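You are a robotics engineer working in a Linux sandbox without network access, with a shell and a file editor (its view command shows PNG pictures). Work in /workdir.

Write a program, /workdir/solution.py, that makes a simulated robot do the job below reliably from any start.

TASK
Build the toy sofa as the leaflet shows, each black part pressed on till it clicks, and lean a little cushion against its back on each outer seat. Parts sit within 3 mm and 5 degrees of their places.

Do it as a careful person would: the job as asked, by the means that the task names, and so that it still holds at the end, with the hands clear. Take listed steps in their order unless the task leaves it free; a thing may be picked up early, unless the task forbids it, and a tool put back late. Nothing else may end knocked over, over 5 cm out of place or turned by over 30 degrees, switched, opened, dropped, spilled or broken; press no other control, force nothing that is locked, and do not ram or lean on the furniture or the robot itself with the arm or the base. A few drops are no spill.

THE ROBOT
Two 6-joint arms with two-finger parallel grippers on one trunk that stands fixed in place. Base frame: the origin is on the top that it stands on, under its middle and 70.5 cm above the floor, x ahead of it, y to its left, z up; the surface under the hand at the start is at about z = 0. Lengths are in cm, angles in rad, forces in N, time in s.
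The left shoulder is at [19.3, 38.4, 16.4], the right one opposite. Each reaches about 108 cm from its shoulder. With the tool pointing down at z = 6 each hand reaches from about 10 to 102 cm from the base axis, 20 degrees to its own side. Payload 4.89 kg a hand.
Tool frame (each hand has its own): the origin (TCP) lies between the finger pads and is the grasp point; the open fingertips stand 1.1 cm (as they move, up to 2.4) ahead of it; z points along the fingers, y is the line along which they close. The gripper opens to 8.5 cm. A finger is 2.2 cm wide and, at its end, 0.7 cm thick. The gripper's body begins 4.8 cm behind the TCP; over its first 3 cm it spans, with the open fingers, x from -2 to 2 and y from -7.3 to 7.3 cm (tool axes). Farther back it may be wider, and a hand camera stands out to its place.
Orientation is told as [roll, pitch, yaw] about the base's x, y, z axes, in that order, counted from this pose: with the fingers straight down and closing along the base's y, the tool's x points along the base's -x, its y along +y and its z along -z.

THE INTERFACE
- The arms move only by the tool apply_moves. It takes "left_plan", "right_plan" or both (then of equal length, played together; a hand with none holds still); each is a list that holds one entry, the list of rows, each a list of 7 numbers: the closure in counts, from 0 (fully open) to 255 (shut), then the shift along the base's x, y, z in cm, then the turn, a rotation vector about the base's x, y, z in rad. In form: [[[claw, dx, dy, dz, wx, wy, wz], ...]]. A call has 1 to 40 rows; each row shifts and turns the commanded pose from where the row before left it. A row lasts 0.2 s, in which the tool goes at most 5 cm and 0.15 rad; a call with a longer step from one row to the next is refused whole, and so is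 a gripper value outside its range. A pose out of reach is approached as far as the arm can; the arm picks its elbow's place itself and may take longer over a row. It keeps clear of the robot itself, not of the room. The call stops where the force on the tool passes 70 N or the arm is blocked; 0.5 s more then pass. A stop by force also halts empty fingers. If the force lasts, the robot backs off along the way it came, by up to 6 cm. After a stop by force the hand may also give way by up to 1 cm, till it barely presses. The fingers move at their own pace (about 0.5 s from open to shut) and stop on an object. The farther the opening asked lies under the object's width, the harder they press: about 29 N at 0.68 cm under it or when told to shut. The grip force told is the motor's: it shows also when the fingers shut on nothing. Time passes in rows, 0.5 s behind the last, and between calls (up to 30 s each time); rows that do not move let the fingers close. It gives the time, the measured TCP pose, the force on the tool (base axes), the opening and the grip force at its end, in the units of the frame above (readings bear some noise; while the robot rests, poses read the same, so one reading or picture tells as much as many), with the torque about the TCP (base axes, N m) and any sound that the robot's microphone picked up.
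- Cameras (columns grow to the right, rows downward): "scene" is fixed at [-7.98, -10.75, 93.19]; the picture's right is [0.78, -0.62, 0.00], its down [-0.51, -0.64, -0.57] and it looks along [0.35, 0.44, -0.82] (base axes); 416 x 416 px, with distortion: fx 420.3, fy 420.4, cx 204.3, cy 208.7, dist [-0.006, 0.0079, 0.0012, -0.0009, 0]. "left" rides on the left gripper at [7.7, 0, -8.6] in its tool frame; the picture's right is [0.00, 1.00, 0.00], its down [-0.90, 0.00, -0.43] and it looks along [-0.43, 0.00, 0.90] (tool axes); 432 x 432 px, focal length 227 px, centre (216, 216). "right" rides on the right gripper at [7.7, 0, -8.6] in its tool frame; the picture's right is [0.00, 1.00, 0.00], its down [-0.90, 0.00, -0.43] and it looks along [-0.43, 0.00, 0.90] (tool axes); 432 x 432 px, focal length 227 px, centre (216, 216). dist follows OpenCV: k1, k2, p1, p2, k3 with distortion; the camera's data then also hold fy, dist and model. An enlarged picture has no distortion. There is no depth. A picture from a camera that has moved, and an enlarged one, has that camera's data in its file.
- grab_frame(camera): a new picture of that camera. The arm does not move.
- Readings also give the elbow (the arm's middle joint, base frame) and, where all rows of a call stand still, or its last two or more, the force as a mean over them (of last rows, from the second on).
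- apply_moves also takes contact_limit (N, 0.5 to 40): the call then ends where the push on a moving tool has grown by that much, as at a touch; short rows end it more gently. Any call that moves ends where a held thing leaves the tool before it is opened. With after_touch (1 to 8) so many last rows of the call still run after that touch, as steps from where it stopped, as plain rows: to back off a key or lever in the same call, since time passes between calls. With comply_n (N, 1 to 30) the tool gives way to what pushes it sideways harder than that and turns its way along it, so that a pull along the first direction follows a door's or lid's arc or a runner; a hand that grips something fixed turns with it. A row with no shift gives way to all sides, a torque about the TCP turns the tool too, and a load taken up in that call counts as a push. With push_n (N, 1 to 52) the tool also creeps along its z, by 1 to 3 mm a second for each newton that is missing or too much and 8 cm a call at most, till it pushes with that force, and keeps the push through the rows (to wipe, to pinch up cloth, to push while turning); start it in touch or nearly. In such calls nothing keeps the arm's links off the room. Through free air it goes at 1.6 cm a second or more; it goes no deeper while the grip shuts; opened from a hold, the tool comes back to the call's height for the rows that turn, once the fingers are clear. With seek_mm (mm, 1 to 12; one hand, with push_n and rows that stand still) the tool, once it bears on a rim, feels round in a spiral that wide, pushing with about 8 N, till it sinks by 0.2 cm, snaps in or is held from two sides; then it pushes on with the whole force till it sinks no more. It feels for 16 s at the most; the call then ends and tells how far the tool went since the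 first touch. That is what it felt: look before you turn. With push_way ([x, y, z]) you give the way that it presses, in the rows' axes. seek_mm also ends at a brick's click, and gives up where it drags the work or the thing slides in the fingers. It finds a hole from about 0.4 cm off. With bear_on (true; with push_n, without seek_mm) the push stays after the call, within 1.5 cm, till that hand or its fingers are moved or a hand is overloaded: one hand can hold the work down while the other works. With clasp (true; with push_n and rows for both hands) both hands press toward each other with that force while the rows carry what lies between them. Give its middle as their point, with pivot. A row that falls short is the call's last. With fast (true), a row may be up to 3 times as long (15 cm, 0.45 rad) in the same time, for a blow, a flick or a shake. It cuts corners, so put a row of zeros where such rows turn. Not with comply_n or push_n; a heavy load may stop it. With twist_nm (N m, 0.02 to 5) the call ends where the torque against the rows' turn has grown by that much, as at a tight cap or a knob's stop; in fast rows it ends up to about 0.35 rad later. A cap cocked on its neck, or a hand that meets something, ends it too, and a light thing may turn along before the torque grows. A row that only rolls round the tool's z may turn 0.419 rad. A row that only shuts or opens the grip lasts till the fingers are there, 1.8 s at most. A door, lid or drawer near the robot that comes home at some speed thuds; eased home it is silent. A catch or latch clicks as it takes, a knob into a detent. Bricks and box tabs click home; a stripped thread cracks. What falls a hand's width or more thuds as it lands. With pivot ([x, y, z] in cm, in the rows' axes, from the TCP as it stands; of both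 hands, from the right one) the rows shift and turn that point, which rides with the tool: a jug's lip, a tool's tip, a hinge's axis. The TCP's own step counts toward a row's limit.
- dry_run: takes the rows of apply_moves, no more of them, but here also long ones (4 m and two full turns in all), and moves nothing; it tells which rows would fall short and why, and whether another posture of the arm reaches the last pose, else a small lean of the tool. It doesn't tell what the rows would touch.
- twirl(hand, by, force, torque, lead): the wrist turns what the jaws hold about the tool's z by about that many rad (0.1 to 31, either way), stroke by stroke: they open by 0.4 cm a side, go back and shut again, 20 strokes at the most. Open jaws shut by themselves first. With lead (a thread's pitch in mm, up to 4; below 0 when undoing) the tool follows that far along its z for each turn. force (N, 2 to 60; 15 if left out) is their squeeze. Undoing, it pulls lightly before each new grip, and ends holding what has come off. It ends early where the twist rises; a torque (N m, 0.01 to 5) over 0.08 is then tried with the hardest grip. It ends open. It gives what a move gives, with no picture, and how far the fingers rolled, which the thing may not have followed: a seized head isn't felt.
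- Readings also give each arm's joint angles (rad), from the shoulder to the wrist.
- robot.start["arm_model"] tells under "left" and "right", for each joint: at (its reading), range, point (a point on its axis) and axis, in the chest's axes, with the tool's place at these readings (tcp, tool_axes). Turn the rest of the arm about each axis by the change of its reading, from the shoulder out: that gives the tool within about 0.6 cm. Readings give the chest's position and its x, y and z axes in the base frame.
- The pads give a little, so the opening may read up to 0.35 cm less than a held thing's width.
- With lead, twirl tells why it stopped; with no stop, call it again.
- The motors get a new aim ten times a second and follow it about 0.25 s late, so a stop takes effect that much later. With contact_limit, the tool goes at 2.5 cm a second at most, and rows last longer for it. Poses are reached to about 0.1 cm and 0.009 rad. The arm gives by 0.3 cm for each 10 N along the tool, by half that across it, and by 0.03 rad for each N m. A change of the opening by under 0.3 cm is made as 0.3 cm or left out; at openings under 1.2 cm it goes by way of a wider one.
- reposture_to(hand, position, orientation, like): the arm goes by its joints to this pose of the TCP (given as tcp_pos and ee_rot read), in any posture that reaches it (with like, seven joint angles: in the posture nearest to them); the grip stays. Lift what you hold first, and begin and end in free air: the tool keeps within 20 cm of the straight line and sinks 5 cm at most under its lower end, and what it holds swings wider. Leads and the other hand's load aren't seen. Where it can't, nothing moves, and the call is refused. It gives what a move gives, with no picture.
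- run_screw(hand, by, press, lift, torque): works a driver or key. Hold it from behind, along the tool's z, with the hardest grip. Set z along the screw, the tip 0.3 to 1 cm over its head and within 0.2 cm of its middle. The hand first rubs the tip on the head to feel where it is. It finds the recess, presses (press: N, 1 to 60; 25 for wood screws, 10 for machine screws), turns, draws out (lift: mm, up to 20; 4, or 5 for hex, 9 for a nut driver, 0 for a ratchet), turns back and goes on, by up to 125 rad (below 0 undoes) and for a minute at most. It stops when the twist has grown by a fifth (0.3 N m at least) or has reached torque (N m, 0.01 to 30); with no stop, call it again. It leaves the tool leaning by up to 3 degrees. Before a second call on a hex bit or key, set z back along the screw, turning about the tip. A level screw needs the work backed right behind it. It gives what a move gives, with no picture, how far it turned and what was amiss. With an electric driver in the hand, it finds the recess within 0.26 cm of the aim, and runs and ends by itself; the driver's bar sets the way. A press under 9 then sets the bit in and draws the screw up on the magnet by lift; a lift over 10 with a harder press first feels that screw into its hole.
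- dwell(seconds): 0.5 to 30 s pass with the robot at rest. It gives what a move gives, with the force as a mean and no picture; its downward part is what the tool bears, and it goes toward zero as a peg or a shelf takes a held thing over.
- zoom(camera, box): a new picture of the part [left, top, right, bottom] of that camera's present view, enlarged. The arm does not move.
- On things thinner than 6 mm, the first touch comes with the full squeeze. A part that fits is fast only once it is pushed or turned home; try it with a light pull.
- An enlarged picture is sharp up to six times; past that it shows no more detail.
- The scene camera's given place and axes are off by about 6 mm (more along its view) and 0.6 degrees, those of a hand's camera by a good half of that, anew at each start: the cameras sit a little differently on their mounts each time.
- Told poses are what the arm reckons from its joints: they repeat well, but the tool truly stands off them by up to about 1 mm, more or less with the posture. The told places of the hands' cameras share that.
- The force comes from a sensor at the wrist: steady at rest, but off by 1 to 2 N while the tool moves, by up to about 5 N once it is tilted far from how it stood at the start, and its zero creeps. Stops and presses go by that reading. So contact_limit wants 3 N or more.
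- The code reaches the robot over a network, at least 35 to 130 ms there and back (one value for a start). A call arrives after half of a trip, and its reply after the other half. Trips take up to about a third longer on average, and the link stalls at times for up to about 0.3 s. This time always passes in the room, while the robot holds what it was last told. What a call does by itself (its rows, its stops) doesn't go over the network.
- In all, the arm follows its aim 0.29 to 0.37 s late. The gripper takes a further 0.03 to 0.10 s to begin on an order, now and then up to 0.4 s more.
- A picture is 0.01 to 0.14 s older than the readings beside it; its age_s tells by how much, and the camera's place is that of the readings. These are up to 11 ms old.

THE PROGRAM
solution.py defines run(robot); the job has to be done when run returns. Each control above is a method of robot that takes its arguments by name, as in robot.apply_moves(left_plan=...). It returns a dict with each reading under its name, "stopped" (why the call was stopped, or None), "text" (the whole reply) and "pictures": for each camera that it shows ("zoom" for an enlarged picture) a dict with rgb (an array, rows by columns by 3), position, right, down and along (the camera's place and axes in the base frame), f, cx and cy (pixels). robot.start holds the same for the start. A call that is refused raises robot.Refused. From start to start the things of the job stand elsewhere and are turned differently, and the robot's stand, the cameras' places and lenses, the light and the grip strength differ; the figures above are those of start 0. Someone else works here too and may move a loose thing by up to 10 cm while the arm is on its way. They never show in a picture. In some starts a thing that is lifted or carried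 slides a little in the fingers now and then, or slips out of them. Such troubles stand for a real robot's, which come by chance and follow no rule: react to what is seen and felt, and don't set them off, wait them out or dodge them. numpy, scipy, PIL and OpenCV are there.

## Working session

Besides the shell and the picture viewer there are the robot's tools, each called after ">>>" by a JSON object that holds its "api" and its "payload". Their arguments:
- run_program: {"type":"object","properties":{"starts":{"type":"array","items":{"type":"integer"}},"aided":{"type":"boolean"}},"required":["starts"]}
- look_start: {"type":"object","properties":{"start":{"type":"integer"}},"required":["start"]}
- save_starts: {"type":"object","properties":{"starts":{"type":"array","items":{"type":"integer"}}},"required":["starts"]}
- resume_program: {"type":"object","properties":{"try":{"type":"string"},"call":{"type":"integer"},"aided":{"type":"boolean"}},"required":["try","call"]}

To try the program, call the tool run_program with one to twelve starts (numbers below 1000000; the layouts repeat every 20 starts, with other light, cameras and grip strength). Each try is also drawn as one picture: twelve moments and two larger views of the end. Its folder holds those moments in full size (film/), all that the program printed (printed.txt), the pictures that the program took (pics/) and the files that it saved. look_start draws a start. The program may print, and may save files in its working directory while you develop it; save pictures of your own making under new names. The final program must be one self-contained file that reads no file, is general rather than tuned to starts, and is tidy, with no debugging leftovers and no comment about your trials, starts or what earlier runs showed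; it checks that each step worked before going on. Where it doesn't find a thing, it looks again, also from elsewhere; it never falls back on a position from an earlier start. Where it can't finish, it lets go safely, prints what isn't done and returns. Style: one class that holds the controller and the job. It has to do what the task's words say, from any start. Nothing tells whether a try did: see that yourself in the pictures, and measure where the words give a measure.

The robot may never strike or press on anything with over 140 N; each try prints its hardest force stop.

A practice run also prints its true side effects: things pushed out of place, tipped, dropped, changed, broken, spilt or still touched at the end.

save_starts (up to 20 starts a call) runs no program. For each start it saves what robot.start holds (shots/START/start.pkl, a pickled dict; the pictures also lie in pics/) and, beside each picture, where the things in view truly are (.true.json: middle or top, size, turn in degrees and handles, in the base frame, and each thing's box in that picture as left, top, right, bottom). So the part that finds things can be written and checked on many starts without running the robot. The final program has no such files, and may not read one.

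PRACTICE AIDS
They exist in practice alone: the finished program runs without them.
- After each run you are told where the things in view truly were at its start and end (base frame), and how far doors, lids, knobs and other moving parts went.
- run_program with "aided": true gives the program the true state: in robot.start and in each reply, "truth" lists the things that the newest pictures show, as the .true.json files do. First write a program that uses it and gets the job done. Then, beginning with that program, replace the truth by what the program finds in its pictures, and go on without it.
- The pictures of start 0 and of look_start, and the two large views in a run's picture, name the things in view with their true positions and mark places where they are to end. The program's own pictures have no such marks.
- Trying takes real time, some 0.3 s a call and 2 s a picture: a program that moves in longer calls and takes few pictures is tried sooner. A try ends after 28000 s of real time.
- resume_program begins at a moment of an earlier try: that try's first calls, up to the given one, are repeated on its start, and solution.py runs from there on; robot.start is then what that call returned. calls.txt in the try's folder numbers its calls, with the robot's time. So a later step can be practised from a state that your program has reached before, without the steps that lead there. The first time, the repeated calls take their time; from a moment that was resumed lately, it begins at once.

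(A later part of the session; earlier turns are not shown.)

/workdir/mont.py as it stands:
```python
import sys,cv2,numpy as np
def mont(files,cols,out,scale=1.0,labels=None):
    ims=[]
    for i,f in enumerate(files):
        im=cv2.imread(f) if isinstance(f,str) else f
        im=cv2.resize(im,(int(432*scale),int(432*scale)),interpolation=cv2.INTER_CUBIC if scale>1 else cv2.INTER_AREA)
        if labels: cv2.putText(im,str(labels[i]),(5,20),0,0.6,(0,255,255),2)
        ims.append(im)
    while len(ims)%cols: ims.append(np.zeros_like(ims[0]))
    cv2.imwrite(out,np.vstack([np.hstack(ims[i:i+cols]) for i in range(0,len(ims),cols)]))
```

View /workdir/v/m0.png

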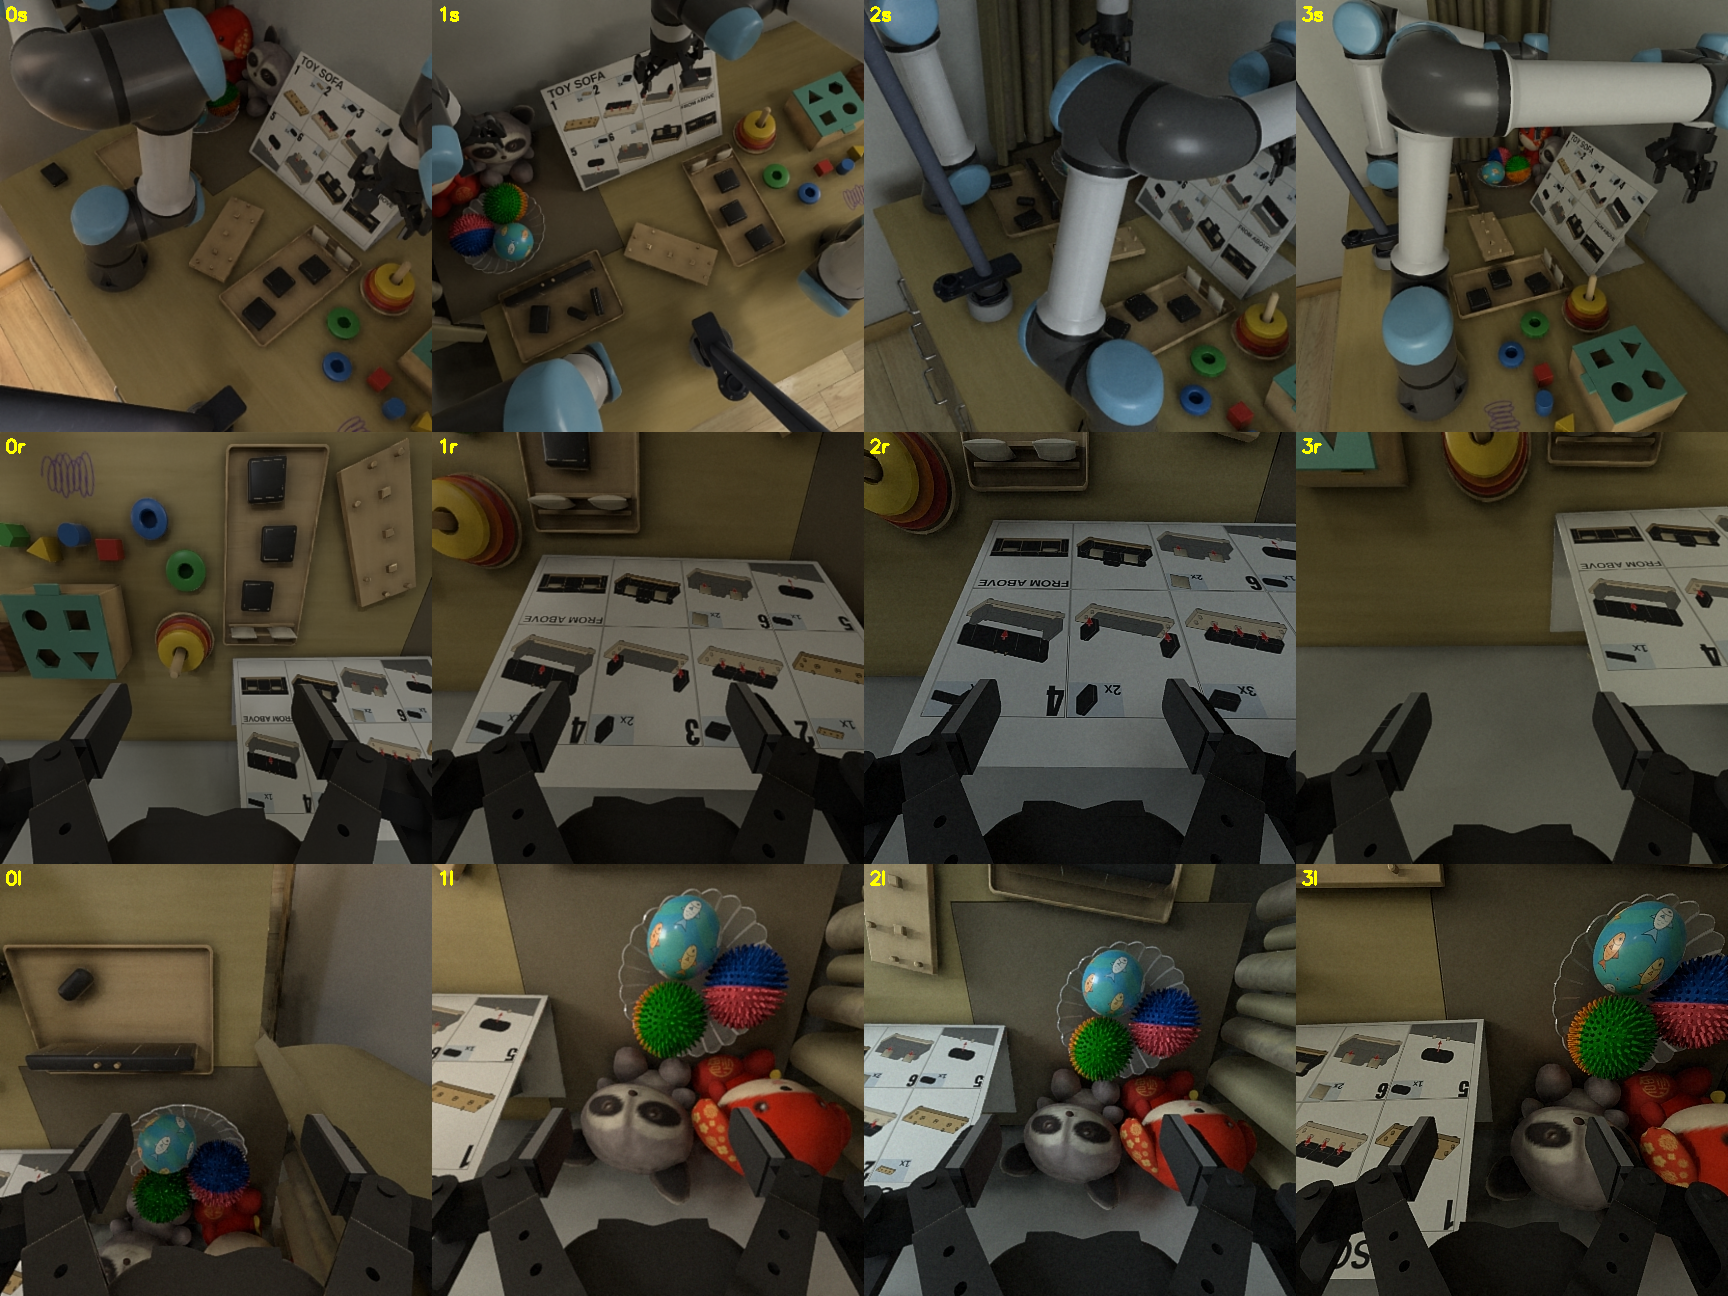

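View /workdir/v/m1.png

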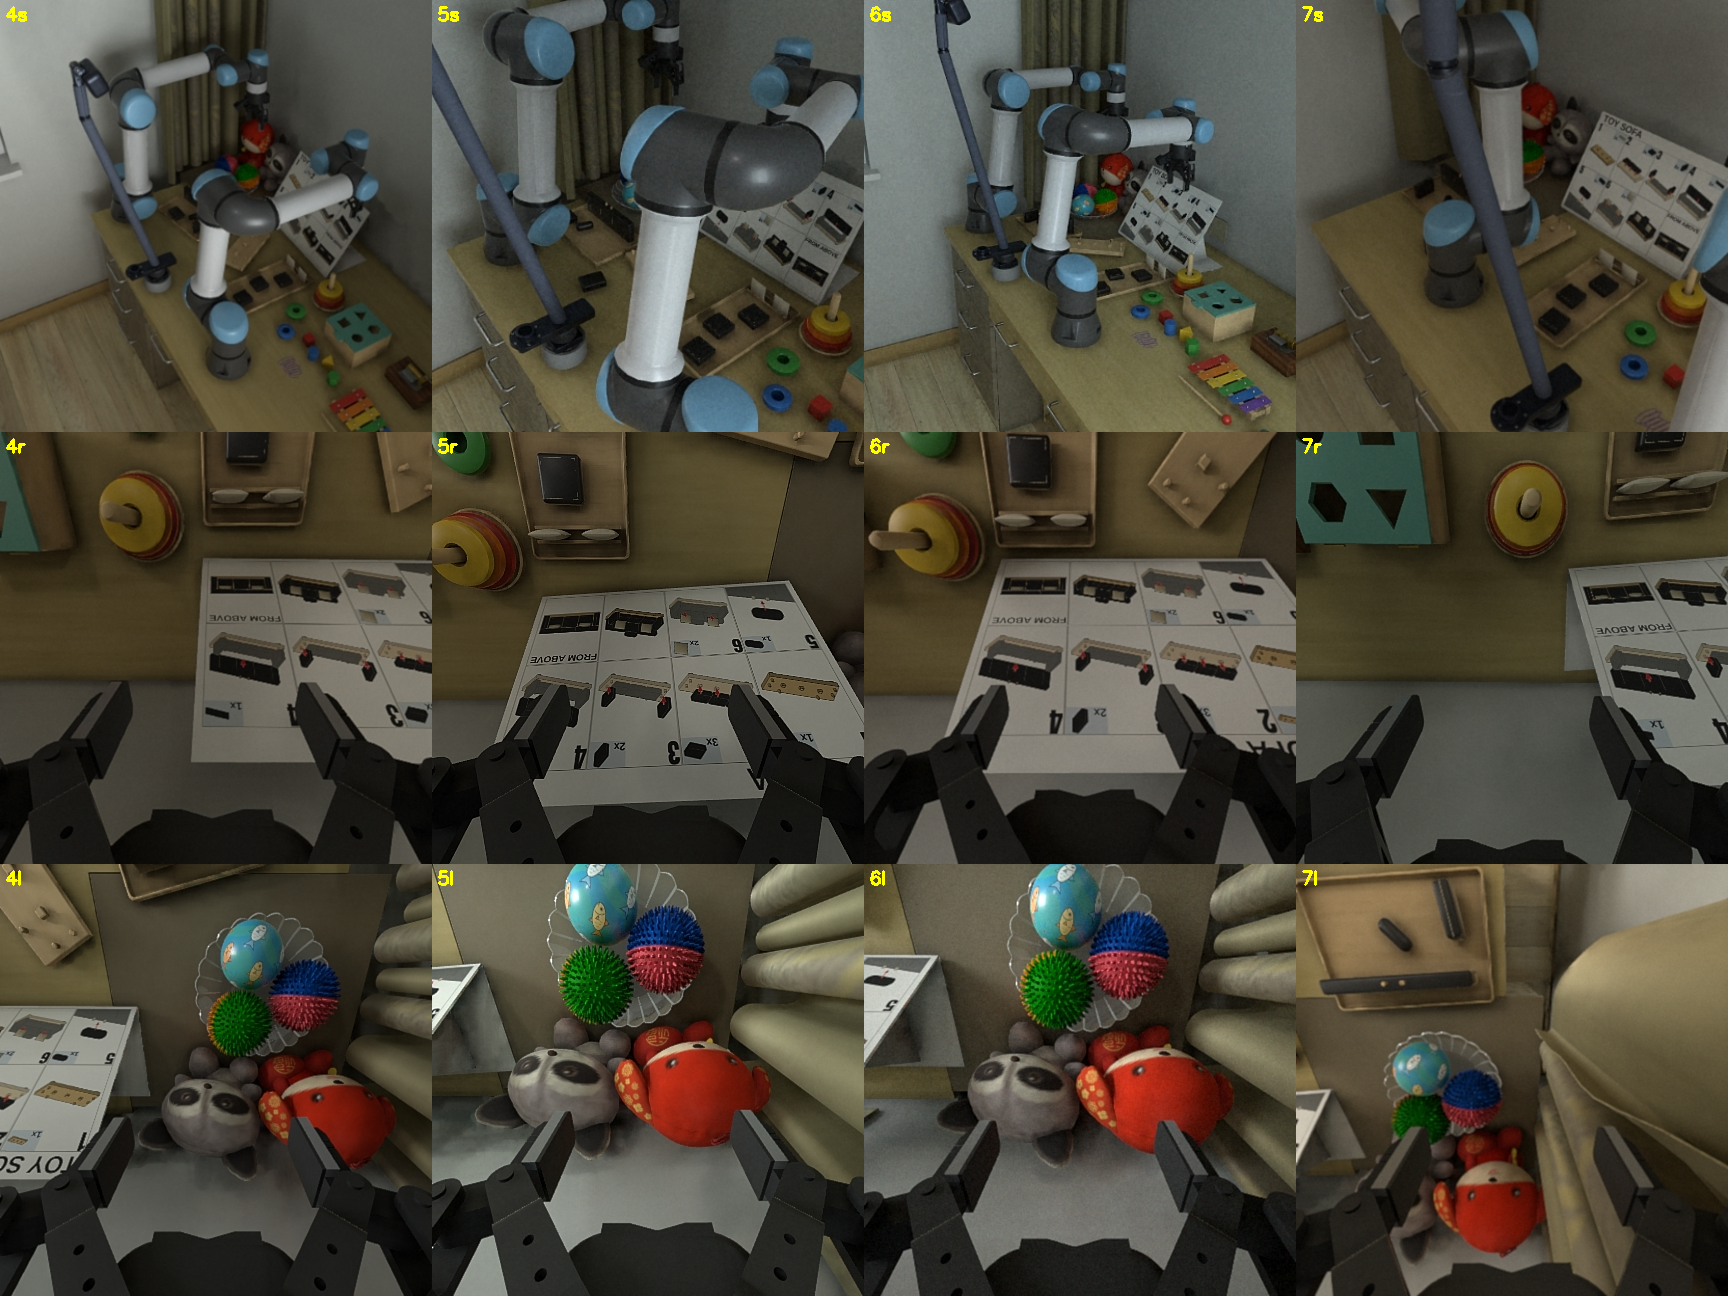

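```bash
cd /workdir; python3 -c "
import pickle,json
from mont import *
mont([f'shots/{s}/pics/000_scene.png' for s in range(8,20)],4,'v/m2.png',1,list(range(8,20)))
for s in range(20):
    st=pickle.load(open(f'shots/{s}/start.pkl','rb'))
    t=json.load(open(f'shots/{s}/pics/000_scene.true.json'))['things']
    print('==',s,'L',st['left_tcp_pos'],st['left_ee_rot'],'R',st['right_tcp_pos'],st['right_ee_rot'],'cam',st['pictures']['scene']['position'], st['arm_model']['left']['point'][0],st['arm_model']['right']['point'][0],st['chest position'])
    print('   '+' | '.join(f\"{x['name'].replace('toy ','').replace('sofa ','')} {x['centre']} y{x['yaw']:.0f} t{x['tilt']}\" for x in t if 'toy' in x['name'] or 'tray' in x['name']).replace(', ',','))
"
```

```text
== 0 L [29.15, 76.68, 26.46] [-0.002, 0.0, 0.0] R [38.67, 3.7, 34.93] [0.0, 0.0, 0.0] cam [ -7.98 -10.75  93.19] [6.0, 42.0, 0.0] [6.0, -42.0, 0.0] [-0.0, 0.01, 16.39]
   frame [30.6,30.7,1.8] y-156 t0 | cushion [47.5,16.5,2.8] y-90 t90 | cushion [47.5,9.1,2.8] y-90 t90 | seat [23.4,11.4,1.5] y-86 t0 | seat [32.1,14.2,1.5] y-89 t0 | seat [40.8,11.4,1.5] y-92 t0 | arm [6.5,75.3,1.1] y-174 t90 | arm [22.6,44.7,1.1] y-132 t90 | back [33.0,62.5,4.2] y-90 t0 | head roll [23.7,57.6,1.7] y127 t0 | tray of arms [28.0,62.5,0.7] y-90 t0
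== 1 L [53.44, 28.88, 30.77] [-0.002, 0.002, 0.003] R [54.44, -13.49, 28.9] [0.002, 0.0, 0.0] cam [  8.13  12.54 102.54] [6.0, 42.0, 0.0] [6.0, -42.0, 0.0] [0.01, 0.01, 16.39]
   frame [24.3,-1.2,1.8] y-135 t0 | cushion [42.5,-18.5,2.8] y-90 t90 | cushion [42.5,-25.9,2.8] y-90 t90 | seat [18.4,-23.6,1.5] y-86 t0 | seat [27.1,-20.8,1.5] y-89 t0 | seat [35.8,-23.6,1.5] y-92 t0 | arm [23.0,34.8,1.6] y85 t90 | arm [20.8,20.3,2.8] y-99 t0 | back [29.3,28.9,4.2] y-89 t0 | head roll [20.4,26.0,1.7] y43 t0 | leaflet [59.0,-8.7,13.3] y-91 t0
== 2 L [48.52, 28.16, 34.28] [0.0, 0.0, -0.001] R [58.91, -15.74, 27.52] [0.0, 0.0, 0.0] cam [-25.95 -79.34  92.72] [6.0, 42.0, 0.0] [6.0, -42.0, 0.0] [-0.01, 0.0, 16.4]
   frame [29.5,2.4,1.8] y168 t0 | cushion [42.5,-18.5,2.8] y-90 t90 | cushion [42.5,-25.9,2.8] y-90 t90 | seat [19.1,-21.0,1.5] y29 t0 | seat [27.9,-18.5,1.5] y-176 t0 | seat [35.8,-23.6,1.5] y-92 t0 | arm [20.7,40.5,1.6] y-112 t90 | arm [20.0,20.9,1.6] y-99 t90 | back [28.4,29.1,4.2] y-98 t0 | head roll [22.9,28.2,1.7] y-39 t0 | leaflet [59.2,-6.7,13.3] y-91 t0
== 3 L [52.79, 18.96, 26.41] [0.0, 0.0, 0.0] R [63.89, -34.26, 31.83] [0.0, 0.002, -0.002] cam [  9.42 -79.66  68.22] [6.0, 42.0, 0.0] [6.0, -42.0, 0.0] [-0.02, 0.01, 16.4]
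   frame [30.8,-0.3,1.8] y-90 t0 | cushion [43.4,-18.0,2.8] y-91 t90 | cushion [43.3,-25.4,2.8] y-91 t90 | seat [20.6,-24.9,1.5] y91 t0 | seat [27.9,-20.1,1.5] y-90 t0 | seat [37.3,-24.9,1.5] y-80 t0 | back [29.1,31.0,4.2] y-93 t0 | head roll [21.4,26.6,1.7] y178 t0 | leaflet [61.5,-6.2,13.3] y-88 t0
== 4 L [57.64, 27.61, 35.66] [0.0, 0.002, -0.004] R [59.67, -26.75, 32.05] [0.0, 0.0, 0.0] cam [ -49.92 -135.82  162.65] [6.0, 42.0, 0.0] [6.0, -42.0, 0.0] [0.01, 0.0, 16.41]
   frame [37.0,-1.6,1.8] y-151 t0 | cushion [47.1,-17.4,2.8] y-89 t90 | cushion [47.2,-24.8,2.8] y-89 t90 | seat [23.1,-22.8,1.5] y-85 t0 | seat [31.8,-19.9,1.5] y-88 t0 | seat [40.5,-22.6,1.5] y-91 t0 | arm [22.3,29.5,1.6] y178 t90 | arm [26.7,16.9,2.8] y-87 t0 | back [33.2,27.1,4.2] y-77 t0 | head roll [27.9,24.1,1.7] y-5 t0 | leaflet [65.2,-7.8,13.3] y-90 t0
== 5 L [63.3, 44.71, 33.66] [0.0, 0.0, 0.0] R [55.73, -6.72, 31.18] [0.0, 0.0, 0.0] cam [-31.35 -73.1   90.6 ] [6.0, 42.0, 0.0] [6.0, -42.0, 0.0] [-0.02, 0.0, 16.39]
   frame [31.8,6.9,1.8] y-102 t0 | cushion [47.5,-13.5,2.8] y-90 t90 | cushion [47.5,-20.9,2.8] y-90 t90 | seat [23.4,-18.6,1.5] y-86 t0 | seat [32.1,-15.8,1.5] y-89 t0 | seat [40.8,-18.6,1.5] y-92 t0 | arm [24.7,44.1,1.6] y104 t90 | arm [16.8,15.4,1.1] y77 t90 | back [34.7,34.5,4.2] y-88 t0 | head roll [27.6,37.2,1.7] y-16 t0 | leaflet [65.4,-3.4,13.3] y-86 t0
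== 6 L [63.11, 35.04, 33.15] [0.0, 0.0, 0.0] R [58.14, -17.0, 29.93] [0.0, 0.0, 0.0] cam [ -60.68 -169.42  100.12] [6.0, 42.0, 0.0] [6.0, -42.0, 0.0] [-0.01, 0.01, 16.39]
   frame [36.8,2.7,1.8] y-35 t0 | cushion [47.5,-18.5,2.8] y-90 t90 | cushion [47.5,-25.9,2.8] y-90 t90 | seat [23.8,-24.6,1.5] y-96 t0 | seat [32.8,-18.8,1.5] y-11 t0 | seat [40.8,-23.6,1.5] y-92 t0 | arm [25.5,37.4,2.8] y-80 t0 | back [34.5,29.3,4.2] y-88 t0 | leaflet [62.4,-8.5,13.3] y-90 t0
== 7 L [35.1, 89.26, 34.33] [0.002, -0.003, -0.002] R [56.13, 0.43, 30.97] [0.0, -0.002, 0.0] cam [-40.39 -43.33  96.74] [6.0, 42.0, 0.0] [6.0, -42.0, 0.0] [-0.0, -0.0, 16.39]
   frame [32.1,42.7,1.8] y2 t0 | cushion [41.3,24.8,2.8] y-85 t90 | cushion [42.0,17.4,2.8] y-85 t90 | seat [17.8,17.5,1.5] y-81 t0 | seat [26.2,21.1,1.5] y-84 t0 | seat [35.1,19.1,1.5] y-87 t0 | arm [19.6,80.6,2.8] y-79 t0 | arm [9.4,58.4,1.1] y156 t90 | back [28.6,72.6,4.2] y-87 t0 | head roll [22.2,71.7,1.7] y45 t0
== 8 L [60.11, 38.58, 26.28] [0.0, 0.0, -0.002] R [52.78, -19.01, 26.2] [0.002, 0.0, 0.0] cam [  2.37 -12.31 103.82] [6.0, 42.0, 0.0] [6.0, -42.0, 0.0] [0.0, 0.0, 16.4]
   frame [27.4,0.4,1.8] y-162 t0 | cushion [42.5,-18.5,2.8] y-90 t90 | cushion [42.5,-25.9,2.8] y-90 t90 | seat [18.4,-23.6,1.5] y-86 t0 | seat [27.1,-20.8,1.5] y-89 t0 | seat [35.8,-23.6,1.5] y-92 t0 | arm [24.9,38.4,1.6] y157 t90 | arm [-1.8,12.4,1.1] y-19 t90 | back [30.5,29.5,4.2] y-87 t0 | head roll [21.5,29.1,1.7] y-73 t0 | leaflet [60.8,-7.2,13.3] y-91 t0
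== 9 L [63.86, 46.05, 25.47] [0.0, 0.0, 0.0] R [55.01, -11.27, 26.68] [0.002, 0.0, -0.004] cam [ 11.63   5.83 110.06] [6.0, 42.0, 0.0] [6.0, -42.0, 0.0] [-0.0, 0.01, 16.39]
   frame [31.9,5.8,1.8] y88 t0 | cushion [47.0,-11.5,2.8] y-87 t90 | cushion [47.4,-18.9,2.8] y-87 t90 | seat [23.6,-20.6,1.5] y179 t0 | seat [31.7,-14.7,1.5] y-86 t0 | seat [40.6,-17.0,1.5] y-89 t0 | arm [22.1,42.0,1.6] y32 t90 | arm [25.1,26.0,1.6] y-95 t90 | back [34.0,34.4,4.2] y-82 t0 | head roll [25.1,33.1,1.7] y-68 t0 | leaflet [64.9,-1.3,13.3] y-87 t0
== 10 L [64.44, 35.06, 31.93] [-0.001, 0.002, 0.0] R [64.16, -22.09, 30.49] [0.0, 0.0, 0.0] cam [ -3.62  -0.28 103.73] [6.0, 42.0, 0.0] [6.0, -42.0, 0.0] [0.02, -0.01, 16.39]
   frame [26.4,3.0,1.8] y-169 t0 | cushion [42.3,-16.9,2.8] y-95 t90 | cushion [41.6,-24.2,2.8] y-95 t90 | seat [17.8,-19.7,1.5] y-91 t0 | seat [26.8,-17.7,1.5] y-94 t0 | seat [35.2,-21.3,1.5] y-97 t0 | arm [20.5,19.7,1.6] y32 t90 | arm [12.5,25.8,2.3] y175 t0 | back [28.0,27.5,4.2] y-90 t0 | head roll [19.0,27.5,1.7] y-76 t0 | leaflet [58.4,-8.1,13.3] y-92 t0
== 11 L [52.54, 45.59, 31.85] [0.0, 0.0, 0.0] R [55.8, -6.06, 25.55] [0.0, -0.002, 0.0] cam [  8.41  -3.36 102.01] [6.0, 42.0, 0.0] [6.0, -42.0, 0.0] [0.01, -0.02, 16.4]
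   frame [35.4,2.6,1.8] y-14 t0 | cushion [48.1,-13.5,2.8] y-94 t90 | cushion [47.6,-20.8,2.8] y-94 t90 | seat [24.0,-19.0,1.5] y-162 t0 | seat [32.5,-14.7,1.5] y-93 t0 | seat [41.1,-19.5,1.5] y-156 t0 | arm [28.0,43.7,1.6] y140 t90 | arm [26.7,15.0,1.1] y-86 t90 | back [33.1,36.1,4.2] y-96 t0 | head roll [25.7,36.4,1.7] y-3 t0 | leaflet [64.0,-1.2,13.3] y-89 t0
== 12 L [20.51, 78.66, 34.36] [0.002, 0.0, 0.0] R [38.5, 4.56, 34.17] [0.0, 0.0, 0.0] cam [-19.84 -29.65 116.13] [6.0, 42.0, 0.0] [6.0, -42.0, 0.0] [0.01, 0.01, 16.37]
   frame [35.7,26.4,1.8] y-9 t0 | cushion [47.0,7.2,2.8] y-90 t90 | cushion [47.0,-0.2,2.8] y-90 t90 | seat [22.9,2.1,1.5] y-86 t0 | seat [31.6,4.9,1.5] y-89 t0 | seat [40.3,2.1,1.5] y-92 t0 | arm [23.2,68.8,1.1] y-93 t90 | arm [18.9,33.4,1.1] y-94 t90 | back [33.0,51.9,4.2] y-87 t0 | head roll [25.2,55.0,1.7] y95 t0 | tray of seats [34.5,3.5,0.8] y-90 t0
== 13 L [57.99, 36.5, 34.19] [0.0, 0.0, -0.002] R [54.86, -11.56, 29.13] [0.002, 0.0, -0.003] cam [ 17.16 -59.77  64.63] [6.0, 42.0, 0.0] [6.0, -42.0, 0.0] [0.01, -0.0, 16.4]
   frame [34.9,5.7,1.8] y8 t0 | cushion [46.9,-8.5,2.8] y-82 t90 | cushion [48.0,-15.8,2.8] y-82 t90 | seat [23.8,-17.1,1.5] y-78 t0 | seat [32.0,-13.0,1.5] y-81 t0 | seat [41.0,-14.5,1.5] y-84 t0 | arm [29.5,39.4,1.6] y-56 t90 | arm [23.8,25.5,1.6] y-16 t90 | back [34.8,32.6,4.2] y-94 t0 | head roll [28.0,31.9,1.7] y6 t0 | leaflet [65.7,-2.5,13.3] y-87 t0
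== 14 L [38.62, 48.88, 34.72] [0.0, 0.0, -0.002] R [47.12, 5.7, 25.33] [0.0, 0.0, 0.0] cam [ 13.05 -14.49  87.2 ] [6.0, 42.0, 0.0] [6.0, -42.0, 0.0] [0.01, 0.0, 16.4]
   frame [34.2,42.4,1.8] y0 t0 | cushion [48.7,27.4,2.8] y-91 t90 | cushion [48.6,20.0,2.8] y-91 t90 | seat [24.5,22.7,1.5] y-87 t0 | seat [33.3,25.3,1.5] y-90 t0 | seat [41.9,22.4,1.5] y-93 t0 | arm [16.4,78.5,2.3] y0 t0 | arm [18.9,53.4,1.1] y-156 t90 | back [33.4,74.5,4.2] y92 t0 | head roll [27.2,72.7,1.7] y137 t0
== 15 L [64.44, 34.54, 27.27] [-0.002, 0.0, 0.0] R [61.85, -27.09, 34.03] [0.001, 0.002, -0.002] cam [ -45.39 -154.73  143.87] [6.0, 42.0, 0.0] [6.0, -42.0, 0.0] [0.0, -0.01, 16.4]
   frame [27.4,-3.9,1.8] y-168 t0 | cushion [41.4,-18.0,2.8] y-89 t90 | cushion [41.5,-25.4,2.8] y-89 t90 | seat [26.0,-20.6,1.5] y-88 t0 | seat [35.0,-25.0,1.5] y30 t0 | arm [22.1,38.4,2.8] y85 t0 | arm [21.9,17.4,1.6] y147 t90 | back [28.6,25.8,4.2] y-97 t0 | head roll [23.1,23.7,1.7] y10 t0 | leaflet [59.2,-9.2,13.3] y-89 t0
== 16 L [54.38, 34.26, 30.51] [0.002, 0.0, 0.0] R [53.52, -16.87, 33.45] [0.0, 0.0, 0.0] cam [ 13.15  19.42 104.97] [6.0, 42.0, 0.0] [6.0, -42.0, 0.0] [-0.0, 0.01, 16.4]
   frame [29.0,1.4,1.8] y167 t0 | cushion [47.5,-13.5,2.8] y-90 t90 | cushion [47.5,-20.9,2.8] y-90 t90 | seat [24.2,-21.3,1.5] y176 t0 | seat [32.1,-15.8,1.5] y-89 t0 | seat [40.8,-18.6,1.5] y-92 t0 | arm [21.9,13.8,1.1] y166 t90 | arm [23.9,42.7,1.6] y-14 t90 | back [33.9,33.1,4.2] y-93 t0 | head roll [24.9,33.6,1.7] y-79 t0 | leaflet [64.6,-2.3,13.3] y-94 t0
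== 17 L [55.04, 58.15, 28.93] [0.0, 0.0, 0.0] R [38.72, 3.96, 35.3] [0.0, -0.002, -0.001] cam [-24.52  90.88  85.79] [6.0, 42.0, 0.0] [6.0, -42.0, 0.0] [0.02, -0.0, 16.39]
   frame [24.8,39.9,1.8] y-73 t0 | cushion [42.5,21.5,2.8] y-90 t90 | cushion [42.5,14.1,2.8] y-90 t90 | seat [18.4,16.4,1.5] y-86 t0 | seat [27.1,19.2,1.5] y-89 t0 | seat [35.8,16.4,1.5] y-92 t0 | arm [11.9,79.4,2.3] y-165 t0 | arm [21.3,76.8,1.6] y-124 t90 | back [28.3,70.7,4.2] y-87 t0 | head roll [23.0,69.2,1.7] y-13 t0 | leaflet [62.1,33.6,13.3] y-88 t0
== 18 L [52.52, 28.6, 29.46] [0.0, 0.0, 0.0] R [54.63, -12.8, 29.86] [0.002, -0.002, -0.002] cam [  3.24  -0.59 102.24] [6.0, 42.0, 0.0] [6.0, -42.0, 0.0] [0.02, -0.01, 16.4]
   frame [36.4,5.5,1.8] y175 t0 | cushion [47.9,-13.0,2.8] y-99 t90 | cushion [46.8,-20.3,2.8] y-99 t90 | seat [23.5,-16.2,1.5] y83 t0 | seat [32.4,-12.8,1.5] y-98 t0 | seat [40.5,-17.0,1.5] y-101 t0 | arm [22.8,29.5,1.6] y171 t90 | arm [10.1,19.3,1.1] y-10 t90 | back [34.8,30.7,4.2] y91 t0 | head roll [28.0,32.9,1.7] y78 t0 | leaflet [64.7,-2.9,13.3] y-87 t0
== 19 L [64.57, 25.77, 29.16] [0.0, 0.0, 0.0] R [53.4, -17.19, 29.69] [0.0, 0.0, 0.0] cam [  8.3   -4.79 104.17] [6.0, 42.0, 0.0] [6.0, -42.0, 0.0] [-0.0, 0.01, 16.42]
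   frame [32.7,-1.7,1.8] y20 t0 | cushion [41.9,-18.6,2.8] y-90 t90 | cushion [42.0,-26.0,2.8] y-90 t90 | seat [17.9,-23.7,1.5] y-86 t0 | seat [26.4,-18.8,1.5] y-162 t0 | seat [35.3,-23.7,1.5] y-92 t0 | arm [23.6,35.6,1.6] y-31 t90 | arm [11.7,11.4,1.1] y-90 t90 | back [30.4,27.3,4.2] y-92 t0 | head roll [23.4,23.8,1.7] y-34 t0 | leaflet [61.7,-7.8,13.3] y-89 t0
```

View /workdir/v/m2.png

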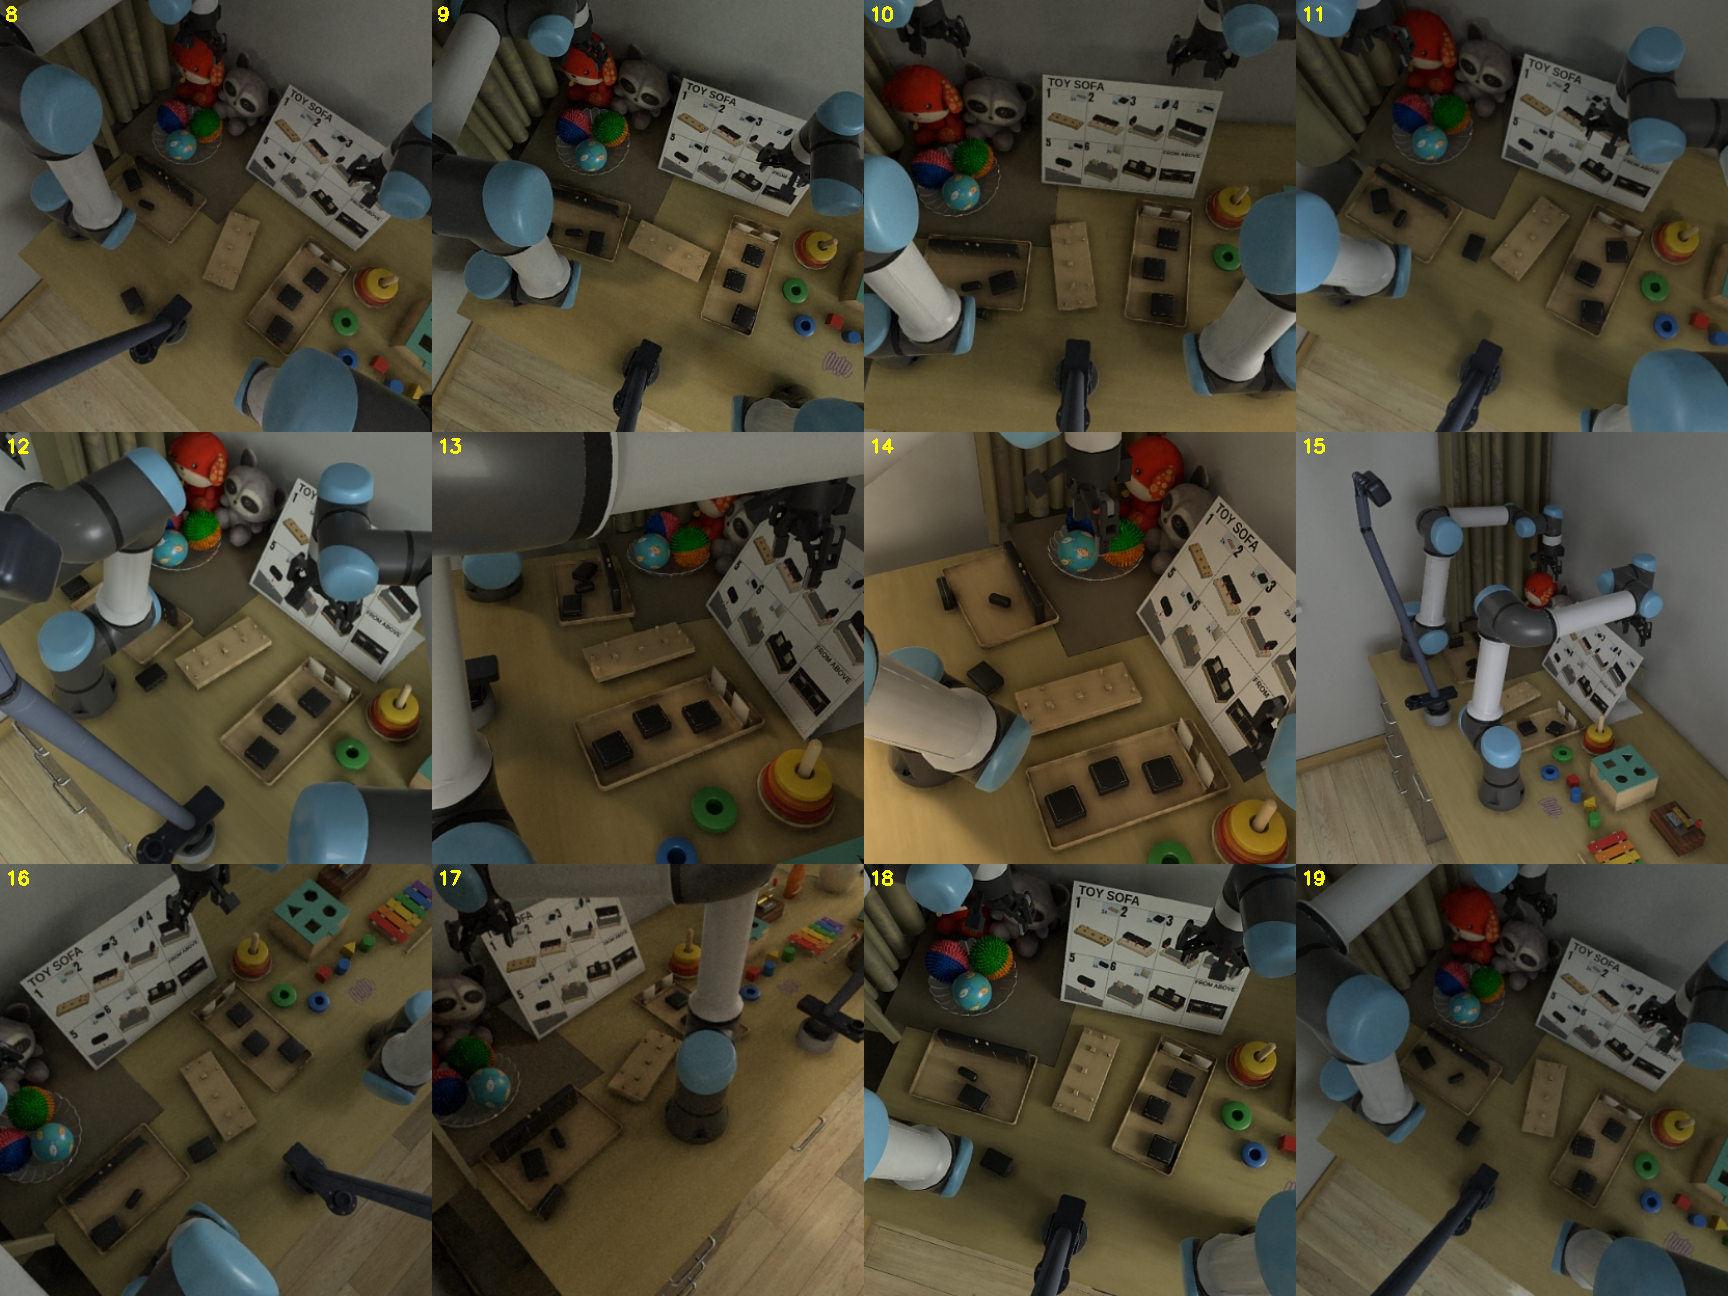

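```bash
cd /workdir; cat > lib0.py <<'E'
import numpy as np, cv2, pickle
from scipy.spatial.transform import Rotation as Rot
R0=np.diag([-1.,1,-1])
def Rof(rpy): return Rot.from_euler('xyz',rpy).as_matrix()@R0
def rpy(R): return Rot.from_matrix(R@R0).as_euler('xyz')
class X:
    def __init__(s,robot):
        s.r=robot; s.st=dict(robot.start); s.claw={'left':0,'right':0}; s.n=0
    def pose(s,h): return np.array(s.st[h+'_tcp_pos'],float),Rof(s.st[h+'_ee_rot'])
    def go(s,h,p,R=None,claw=None,step=4.5,**kw):
        p0,Ra=s.pose(h)
        if R is None: R=Ra
        if claw is not None: s.claw[h]=claw
        d=np.array(p,float)-p0; w=Rot.from_matrix(R@Ra.T).as_rotvec()
        n=int(max(1,np.ceil(np.linalg.norm(d)/step),np.ceil(np.linalg.norm(w)/.14)))
        rows=[[s.claw[h],*map(float,d/n),*map(float,w/n)]]*n
        for i in range(0,n,40):
            o=s.r.apply_moves(**{h+'_plan':[rows[i:i+40]]},**kw); s.st.update(o)
        print('go',h,np.round(p,2),'->',s.st[h+'_tcp_pos'],s.st[h+'_ee_rot'],o['stopped'],list(o.get('pictures',{})))
        return o
    def save(s,pic,name):
        cv2.imwrite(name+'.png',pic['rgb'][:,:,::-1]); pickle.dump(pic,open(name+'.pkl','wb'))
    def zoom(s,c,box,name):
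        o=s.r.zoom(camera=c,box=[float(b) for b in box]); pic=o['pictures']['zoom']; s.save(pic,name); return pic
    def grab(s,c,name):
        o=s.r.grab_frame(camera=c); pic=o['pictures'][c]; s.save(pic,name); return pic
    def look_at(s,h,pt,dist,rp,name,half=4):
        R=Rof(rp); al=R@np.array([-.4305,0,.9026])
        p=np.array(pt)-al*dist-R@np.array([7.7,0,-8.6])
        s.go(h,p,R)
        k=half/dist*226.6
        return s.zoom(h,[216-k,216-k,216+k,216+k],name)
E
cat lib0.py > solution.py; cat >> solution.py <<'E'
def run(robot):
    x=X(robot)
    for t in robot.start['truth']: print(t)
    o=x.go('right',[45,-15,36],Rof([0,0,0])); print(o['text'])
    o=x.go('right',[45,-30,36],Rof([0,0,0]))
    x.zoom('scene',[195,10,385,200],'leaf')
    x.zoom('scene',[200,20,290,110],'leaf1')
    x.zoom('scene',[280,25,375,120],'leaf2')
    x.zoom('scene',[190,80,280,170],'leaf3')
    x.zoom('scene',[270,85,365,180],'leaf4')
    x.look_at('right',[36.4,5.5,2],28,[0,.44,0],'frame',13)
    x.grab('right','frame_full')
    x.look_at('right',[32.4,-12.8,2],22,[0,0,0],'seat',5)
    x.look_at('right',[47.4,-16.5,2],22,[0,0,0],'cush',8)
    x.go('right',[45,-30,36],Rof([0,0,0]))
    x.go('left',[35,25,30],Rof([0,0,0]))
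    x.look_at('left',[34.8,30.7,4],28,[0,0,0],'back',13)
    x.look_at('left',[28,32.9,2],22,[0,0,0],'roll',4)
    x.look_at('left',[22.8,29.5,2],22,[0,0,0],'arm1',5)
E
```

```text
(no output)
```

>>> {"api": "run_program", "payload": {"starts": [18], "aided": true}}

```text
start 18: the program ran to its end; ended at 17 s after 22 calls; force stops 0; side effects: none; picture: runs/002_start18/film.png
truly, at the start (base frame, cm): toy sofa frame middle [36.4, 5.5, 1.8], turned 175.0 degrees; toy cushion middle [47.9, -13.0, 2.8], turned -99.0 degrees; toy cushion middle [46.8, -20.3, 2.8], turned -99.0 degrees; toy sofa seat middle [23.5, -16.2, 1.5], turned 83.0 degrees; toy sofa seat middle [32.4, -12.8, 1.5], turned -98.0 degrees; toy sofa seat middle [40.5, -17.0, 1.5], turned -101.0 degrees; toy sofa arm middle [22.8, 29.5, 1.6], turned 171.0 degrees; toy sofa arm middle [10.1, 19.3, 1.1], turned -10.0 degrees; toy sofa back middle [34.8, 30.7, 4.2], turned 91.0 degrees; toy head roll middle [28.0, 32.9, 1.7], turned 78.0 degrees; toy sofa leaflet middle [64.7, -2.9, 13.3], turned -87.0 degrees; green and orange spiky ball middle [57.9, 36.9, 5.9], turned 11.0 degrees; teal fish ball middle [47.8, 38.4, 5.2], turned -90.0 degrees; grey plush raccoon middle [72.0, 32.6, 9.0]; pink and blue spiky ball middle [53.6, 46.9, 5.9], turned 13.0 degrees; clear scalloped dish middle [53.1, 40.8, 1.5], turned -90.0 degrees
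truly, at the end (base frame, cm): toy sofa frame middle [36.4, 5.5, 1.8], turned 175.0 degrees; toy cushion middle [47.9, -13.0, 2.8], turned -99.0 degrees; toy cushion middle [46.8, -20.3, 2.8], turned -99.0 degrees; toy sofa seat middle [23.5, -16.2, 1.5], turned 83.0 degrees; toy sofa seat middle [32.4, -12.8, 1.5], turned -98.0 degrees; toy sofa seat middle [40.5, -17.0, 1.5], turned -101.0 degrees; toy sofa arm middle [22.8, 29.5, 1.6], turned 171.0 degrees; toy sofa arm middle [10.1, 19.3, 1.1], turned -10.0 degrees; toy sofa back middle [34.8, 30.7, 4.2], turned 91.0 degrees; toy head roll middle [28.0, 32.9, 1.7], turned 78.0 degrees; tray of sofa arms middle [28.3, 31.6, 0.7], turned -90.0 degrees; teal fish ball middle [47.8, 38.4, 5.2], turned -90.0 degrees; yellow stacking ring middle [50.0, -32.5, 6.1], turned -90.0 degrees; top grey drawer middle [7.4, 28.6, -13.8], slid to 0.0 (shut 0.0, open 29.6); orange stacking ring middle [50.0, -32.5, 4.3], turned -90.0 degrees; clear scalloped dish middle [53.1, 40.8, 1.5], turned -90.0 degrees
truly, parts that move: top grey drawer slides from 0 (shut) to 296 (open) mm: 0 at the start, 0 to 0 on the way, 0 at the end
w': 78.0, 'tilt': 0, 'foot_top_z': [0.5, 2.9]}
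{'name': 'toy sofa leaflet', 'centre': [64.7, -2.9, 13.3], 'size': [42.0, 19.3, 26.5], 'yaw': -87.0, 'tilt': 0, 'foot_top_z': [0.0, 26.5]}
{'name': 'green and orange spiky ball', 'centre': [57.9, 36.9, 5.9], 'size': [10.9, 10.9, 10.9], 'yaw': 11.0, 'tilt': 20, 'foot_top_z': [-1.5, 13.2]}
{'name': 'teal fish ball', 'centre': [47.8, 38.4, 5.2], 'size': [9.5, 9.5, 9.5], 'yaw': -90.0, 'tilt': 0, 'foot_top_z': [0.4, 9.9]}
{'name': 'grey plush raccoon', 'centre': [72.0, 32.6, 9.0], 'corners': [[78.1, 36.4, 12.8], [66.2, 40.8, 3.1], [63.7, 28.9, 2.9], [74.3, 21.3, 16.7]], 'top_z': 20.7}
{'name': 'pink and blue spiky ball', 'centre': [53.6, 46.9, 5.9], 'size': [10.9, 10.9, 10.9], 'yaw': 13.0, 'tilt': 83, 'foot_top_z': [-0.4, 12.1]}
{'name': 'clear scalloped dish', 'centre': [53.1, 40.8, 1.5], 'size': [22.6, 22.6, 3.0], 'yaw': -90.0, 'tilt': 0, 'foot_top_z': [0.0, 3.0]}
go right [ 45 -15  36] -> [44.95, -14.95, 36.0] [0.002, -0.004, -0.002] None []
t: 1.3
left_tcp_pos: [52.51, 28.58, 29.46]
left_ee_rot: [0.0, 0.0, 0.0]
left_wrist_force: [-0.2, -0.1, 0.0]
left_wrist_torque: [0.01, -0.03, 0.0]
left_grip_width: 8.53
left_finger_force: 0.0
left_joint angles: [0.0, -0.056, 0.0, 1.758, 1.703, 1.571, 0.0]
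left_elbow: [3.71, 41.29, 58.79]
right_tcp_pos: [44.95, -14.95, 36.0]
right_ee_rot: [0.002, -0.004, -0.002]
right_wrist_force: [-0.2, 0.5, 0.2]
right_wrist_torque: [-0.06, -0.01, -0.01]
right_grip_width: 8.53
right_finger_force: 0.0
right_joint angles: [0.319, -0.089, 0.0, 1.625, 1.539, 1.571, 0.321]
right_elbow: [2.19, -42.5, 58.7]
right joints allow a turn about the tool's z of: [2.618, -3.316]
chest position: [0.02, -0.01, 16.4]
chest axes: [[1.0, -0.0001, 0.0], [0.0001, 1.0, 0.0], [0.0, 0.0, 1.0]]
go right [ 45 -30  36] -> [45.03, -30.07, 35.97] [-0.002, 0.003, 0.0] None []
go right [39.56  5.5  18.94] -> [39.53, 5.55, 18.99] [-0.003, 0.443, 0.005] None []
go right [ 30.63 -12.8   13.26] -> [30.68, -12.82, 13.23] [0.007, 0.002, 0.002] None []
go right [ 45.63 -16.5   13.26] -> [45.66, -16.49, 13.23] [-0.002, -0.002, 0.002] None []
go right [ 45 -30  36] -> [44.92, -30.04, 36.09] [0.0, -0.007, -0.007] None []
go left [35 25 30] -> [34.91, 24.99, 29.99] [0.0, -0.003, 0.0] None []
go left [30.45 30.7  20.67] -> [30.51, 30.6, 20.67] [-0.002, -0.002, 0.0] None []
go left [26.23 32.9  13.26] -> [26.21, 33.0, 13.2] [0.004, 0.004, -0.002] None []
go left [21.03 29.5  13.26] -> [23.29, 31.01, 13.3] [0.005, 0.004, -0.002] None []
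```

```bash
cd /workdir; ls runs/002_start18 runs/002_start18/pics; cat runs/002_start18/calls.txt | cut -c1-200 | tail -8; python3 -c "
from mont import *
d='runs/002_start18/'
print(cv2.imread(d+'leaf1.png').shape)
mont([d+n+'.png' for n in 'leaf1 leaf2 leaf3 leaf4'.split()],2,'v/a.png',1.4)
mont([d+n+'.png' for n in 'frame frame_full seat cush back roll'.split()],3,'v/b.png',1.2)
"
```

```text
runs/002_start18:
arm1.pkl
arm1.png
back.pkl
back.png
calls.txt
cush.pkl
cush.png
film
film.png
frame.pkl
frame.png
frame_full.pkl
frame_full.png
leaf.pkl
leaf.png
leaf1.pkl
leaf1.png
leaf2.pkl
leaf2.png
leaf3.pkl
leaf3.png
leaf4.pkl
leaf4.png
pics
printed.txt
roll.pkl
roll.png
seat.pkl
seat.png
solution.py

runs/002_start18/pics:
000_left.json
000_left.png
000_right.json
000_right.png
000_scene.json
000_scene.png
003_zoom.json
003_zoom.png
004_zoom.json
004_zoom.png
005_zoom.json
005_zoom.png
006_zoom.json
006_zoom.png
007_zoom.json
007_zoom.png
010_zoom.json
010_zoom.png
011_right.json
011_right.png
013_zoom.json
013_zoom.png
015_zoom.json
015_zoom.png
020_zoom.json
020_zoom.png
022_zoom.json
022_zoom.png
025_zoom.json
025_zoom.png
15 11.5 s apply_moves
16 13.0 s apply_moves
17 14.3 s apply_moves
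18 14.4 s zoom
19 15.6 s apply_moves
20 15.6 s zoom
21 16.8 s apply_moves
22 16.9 s zoom
(416, 416, 3)
```

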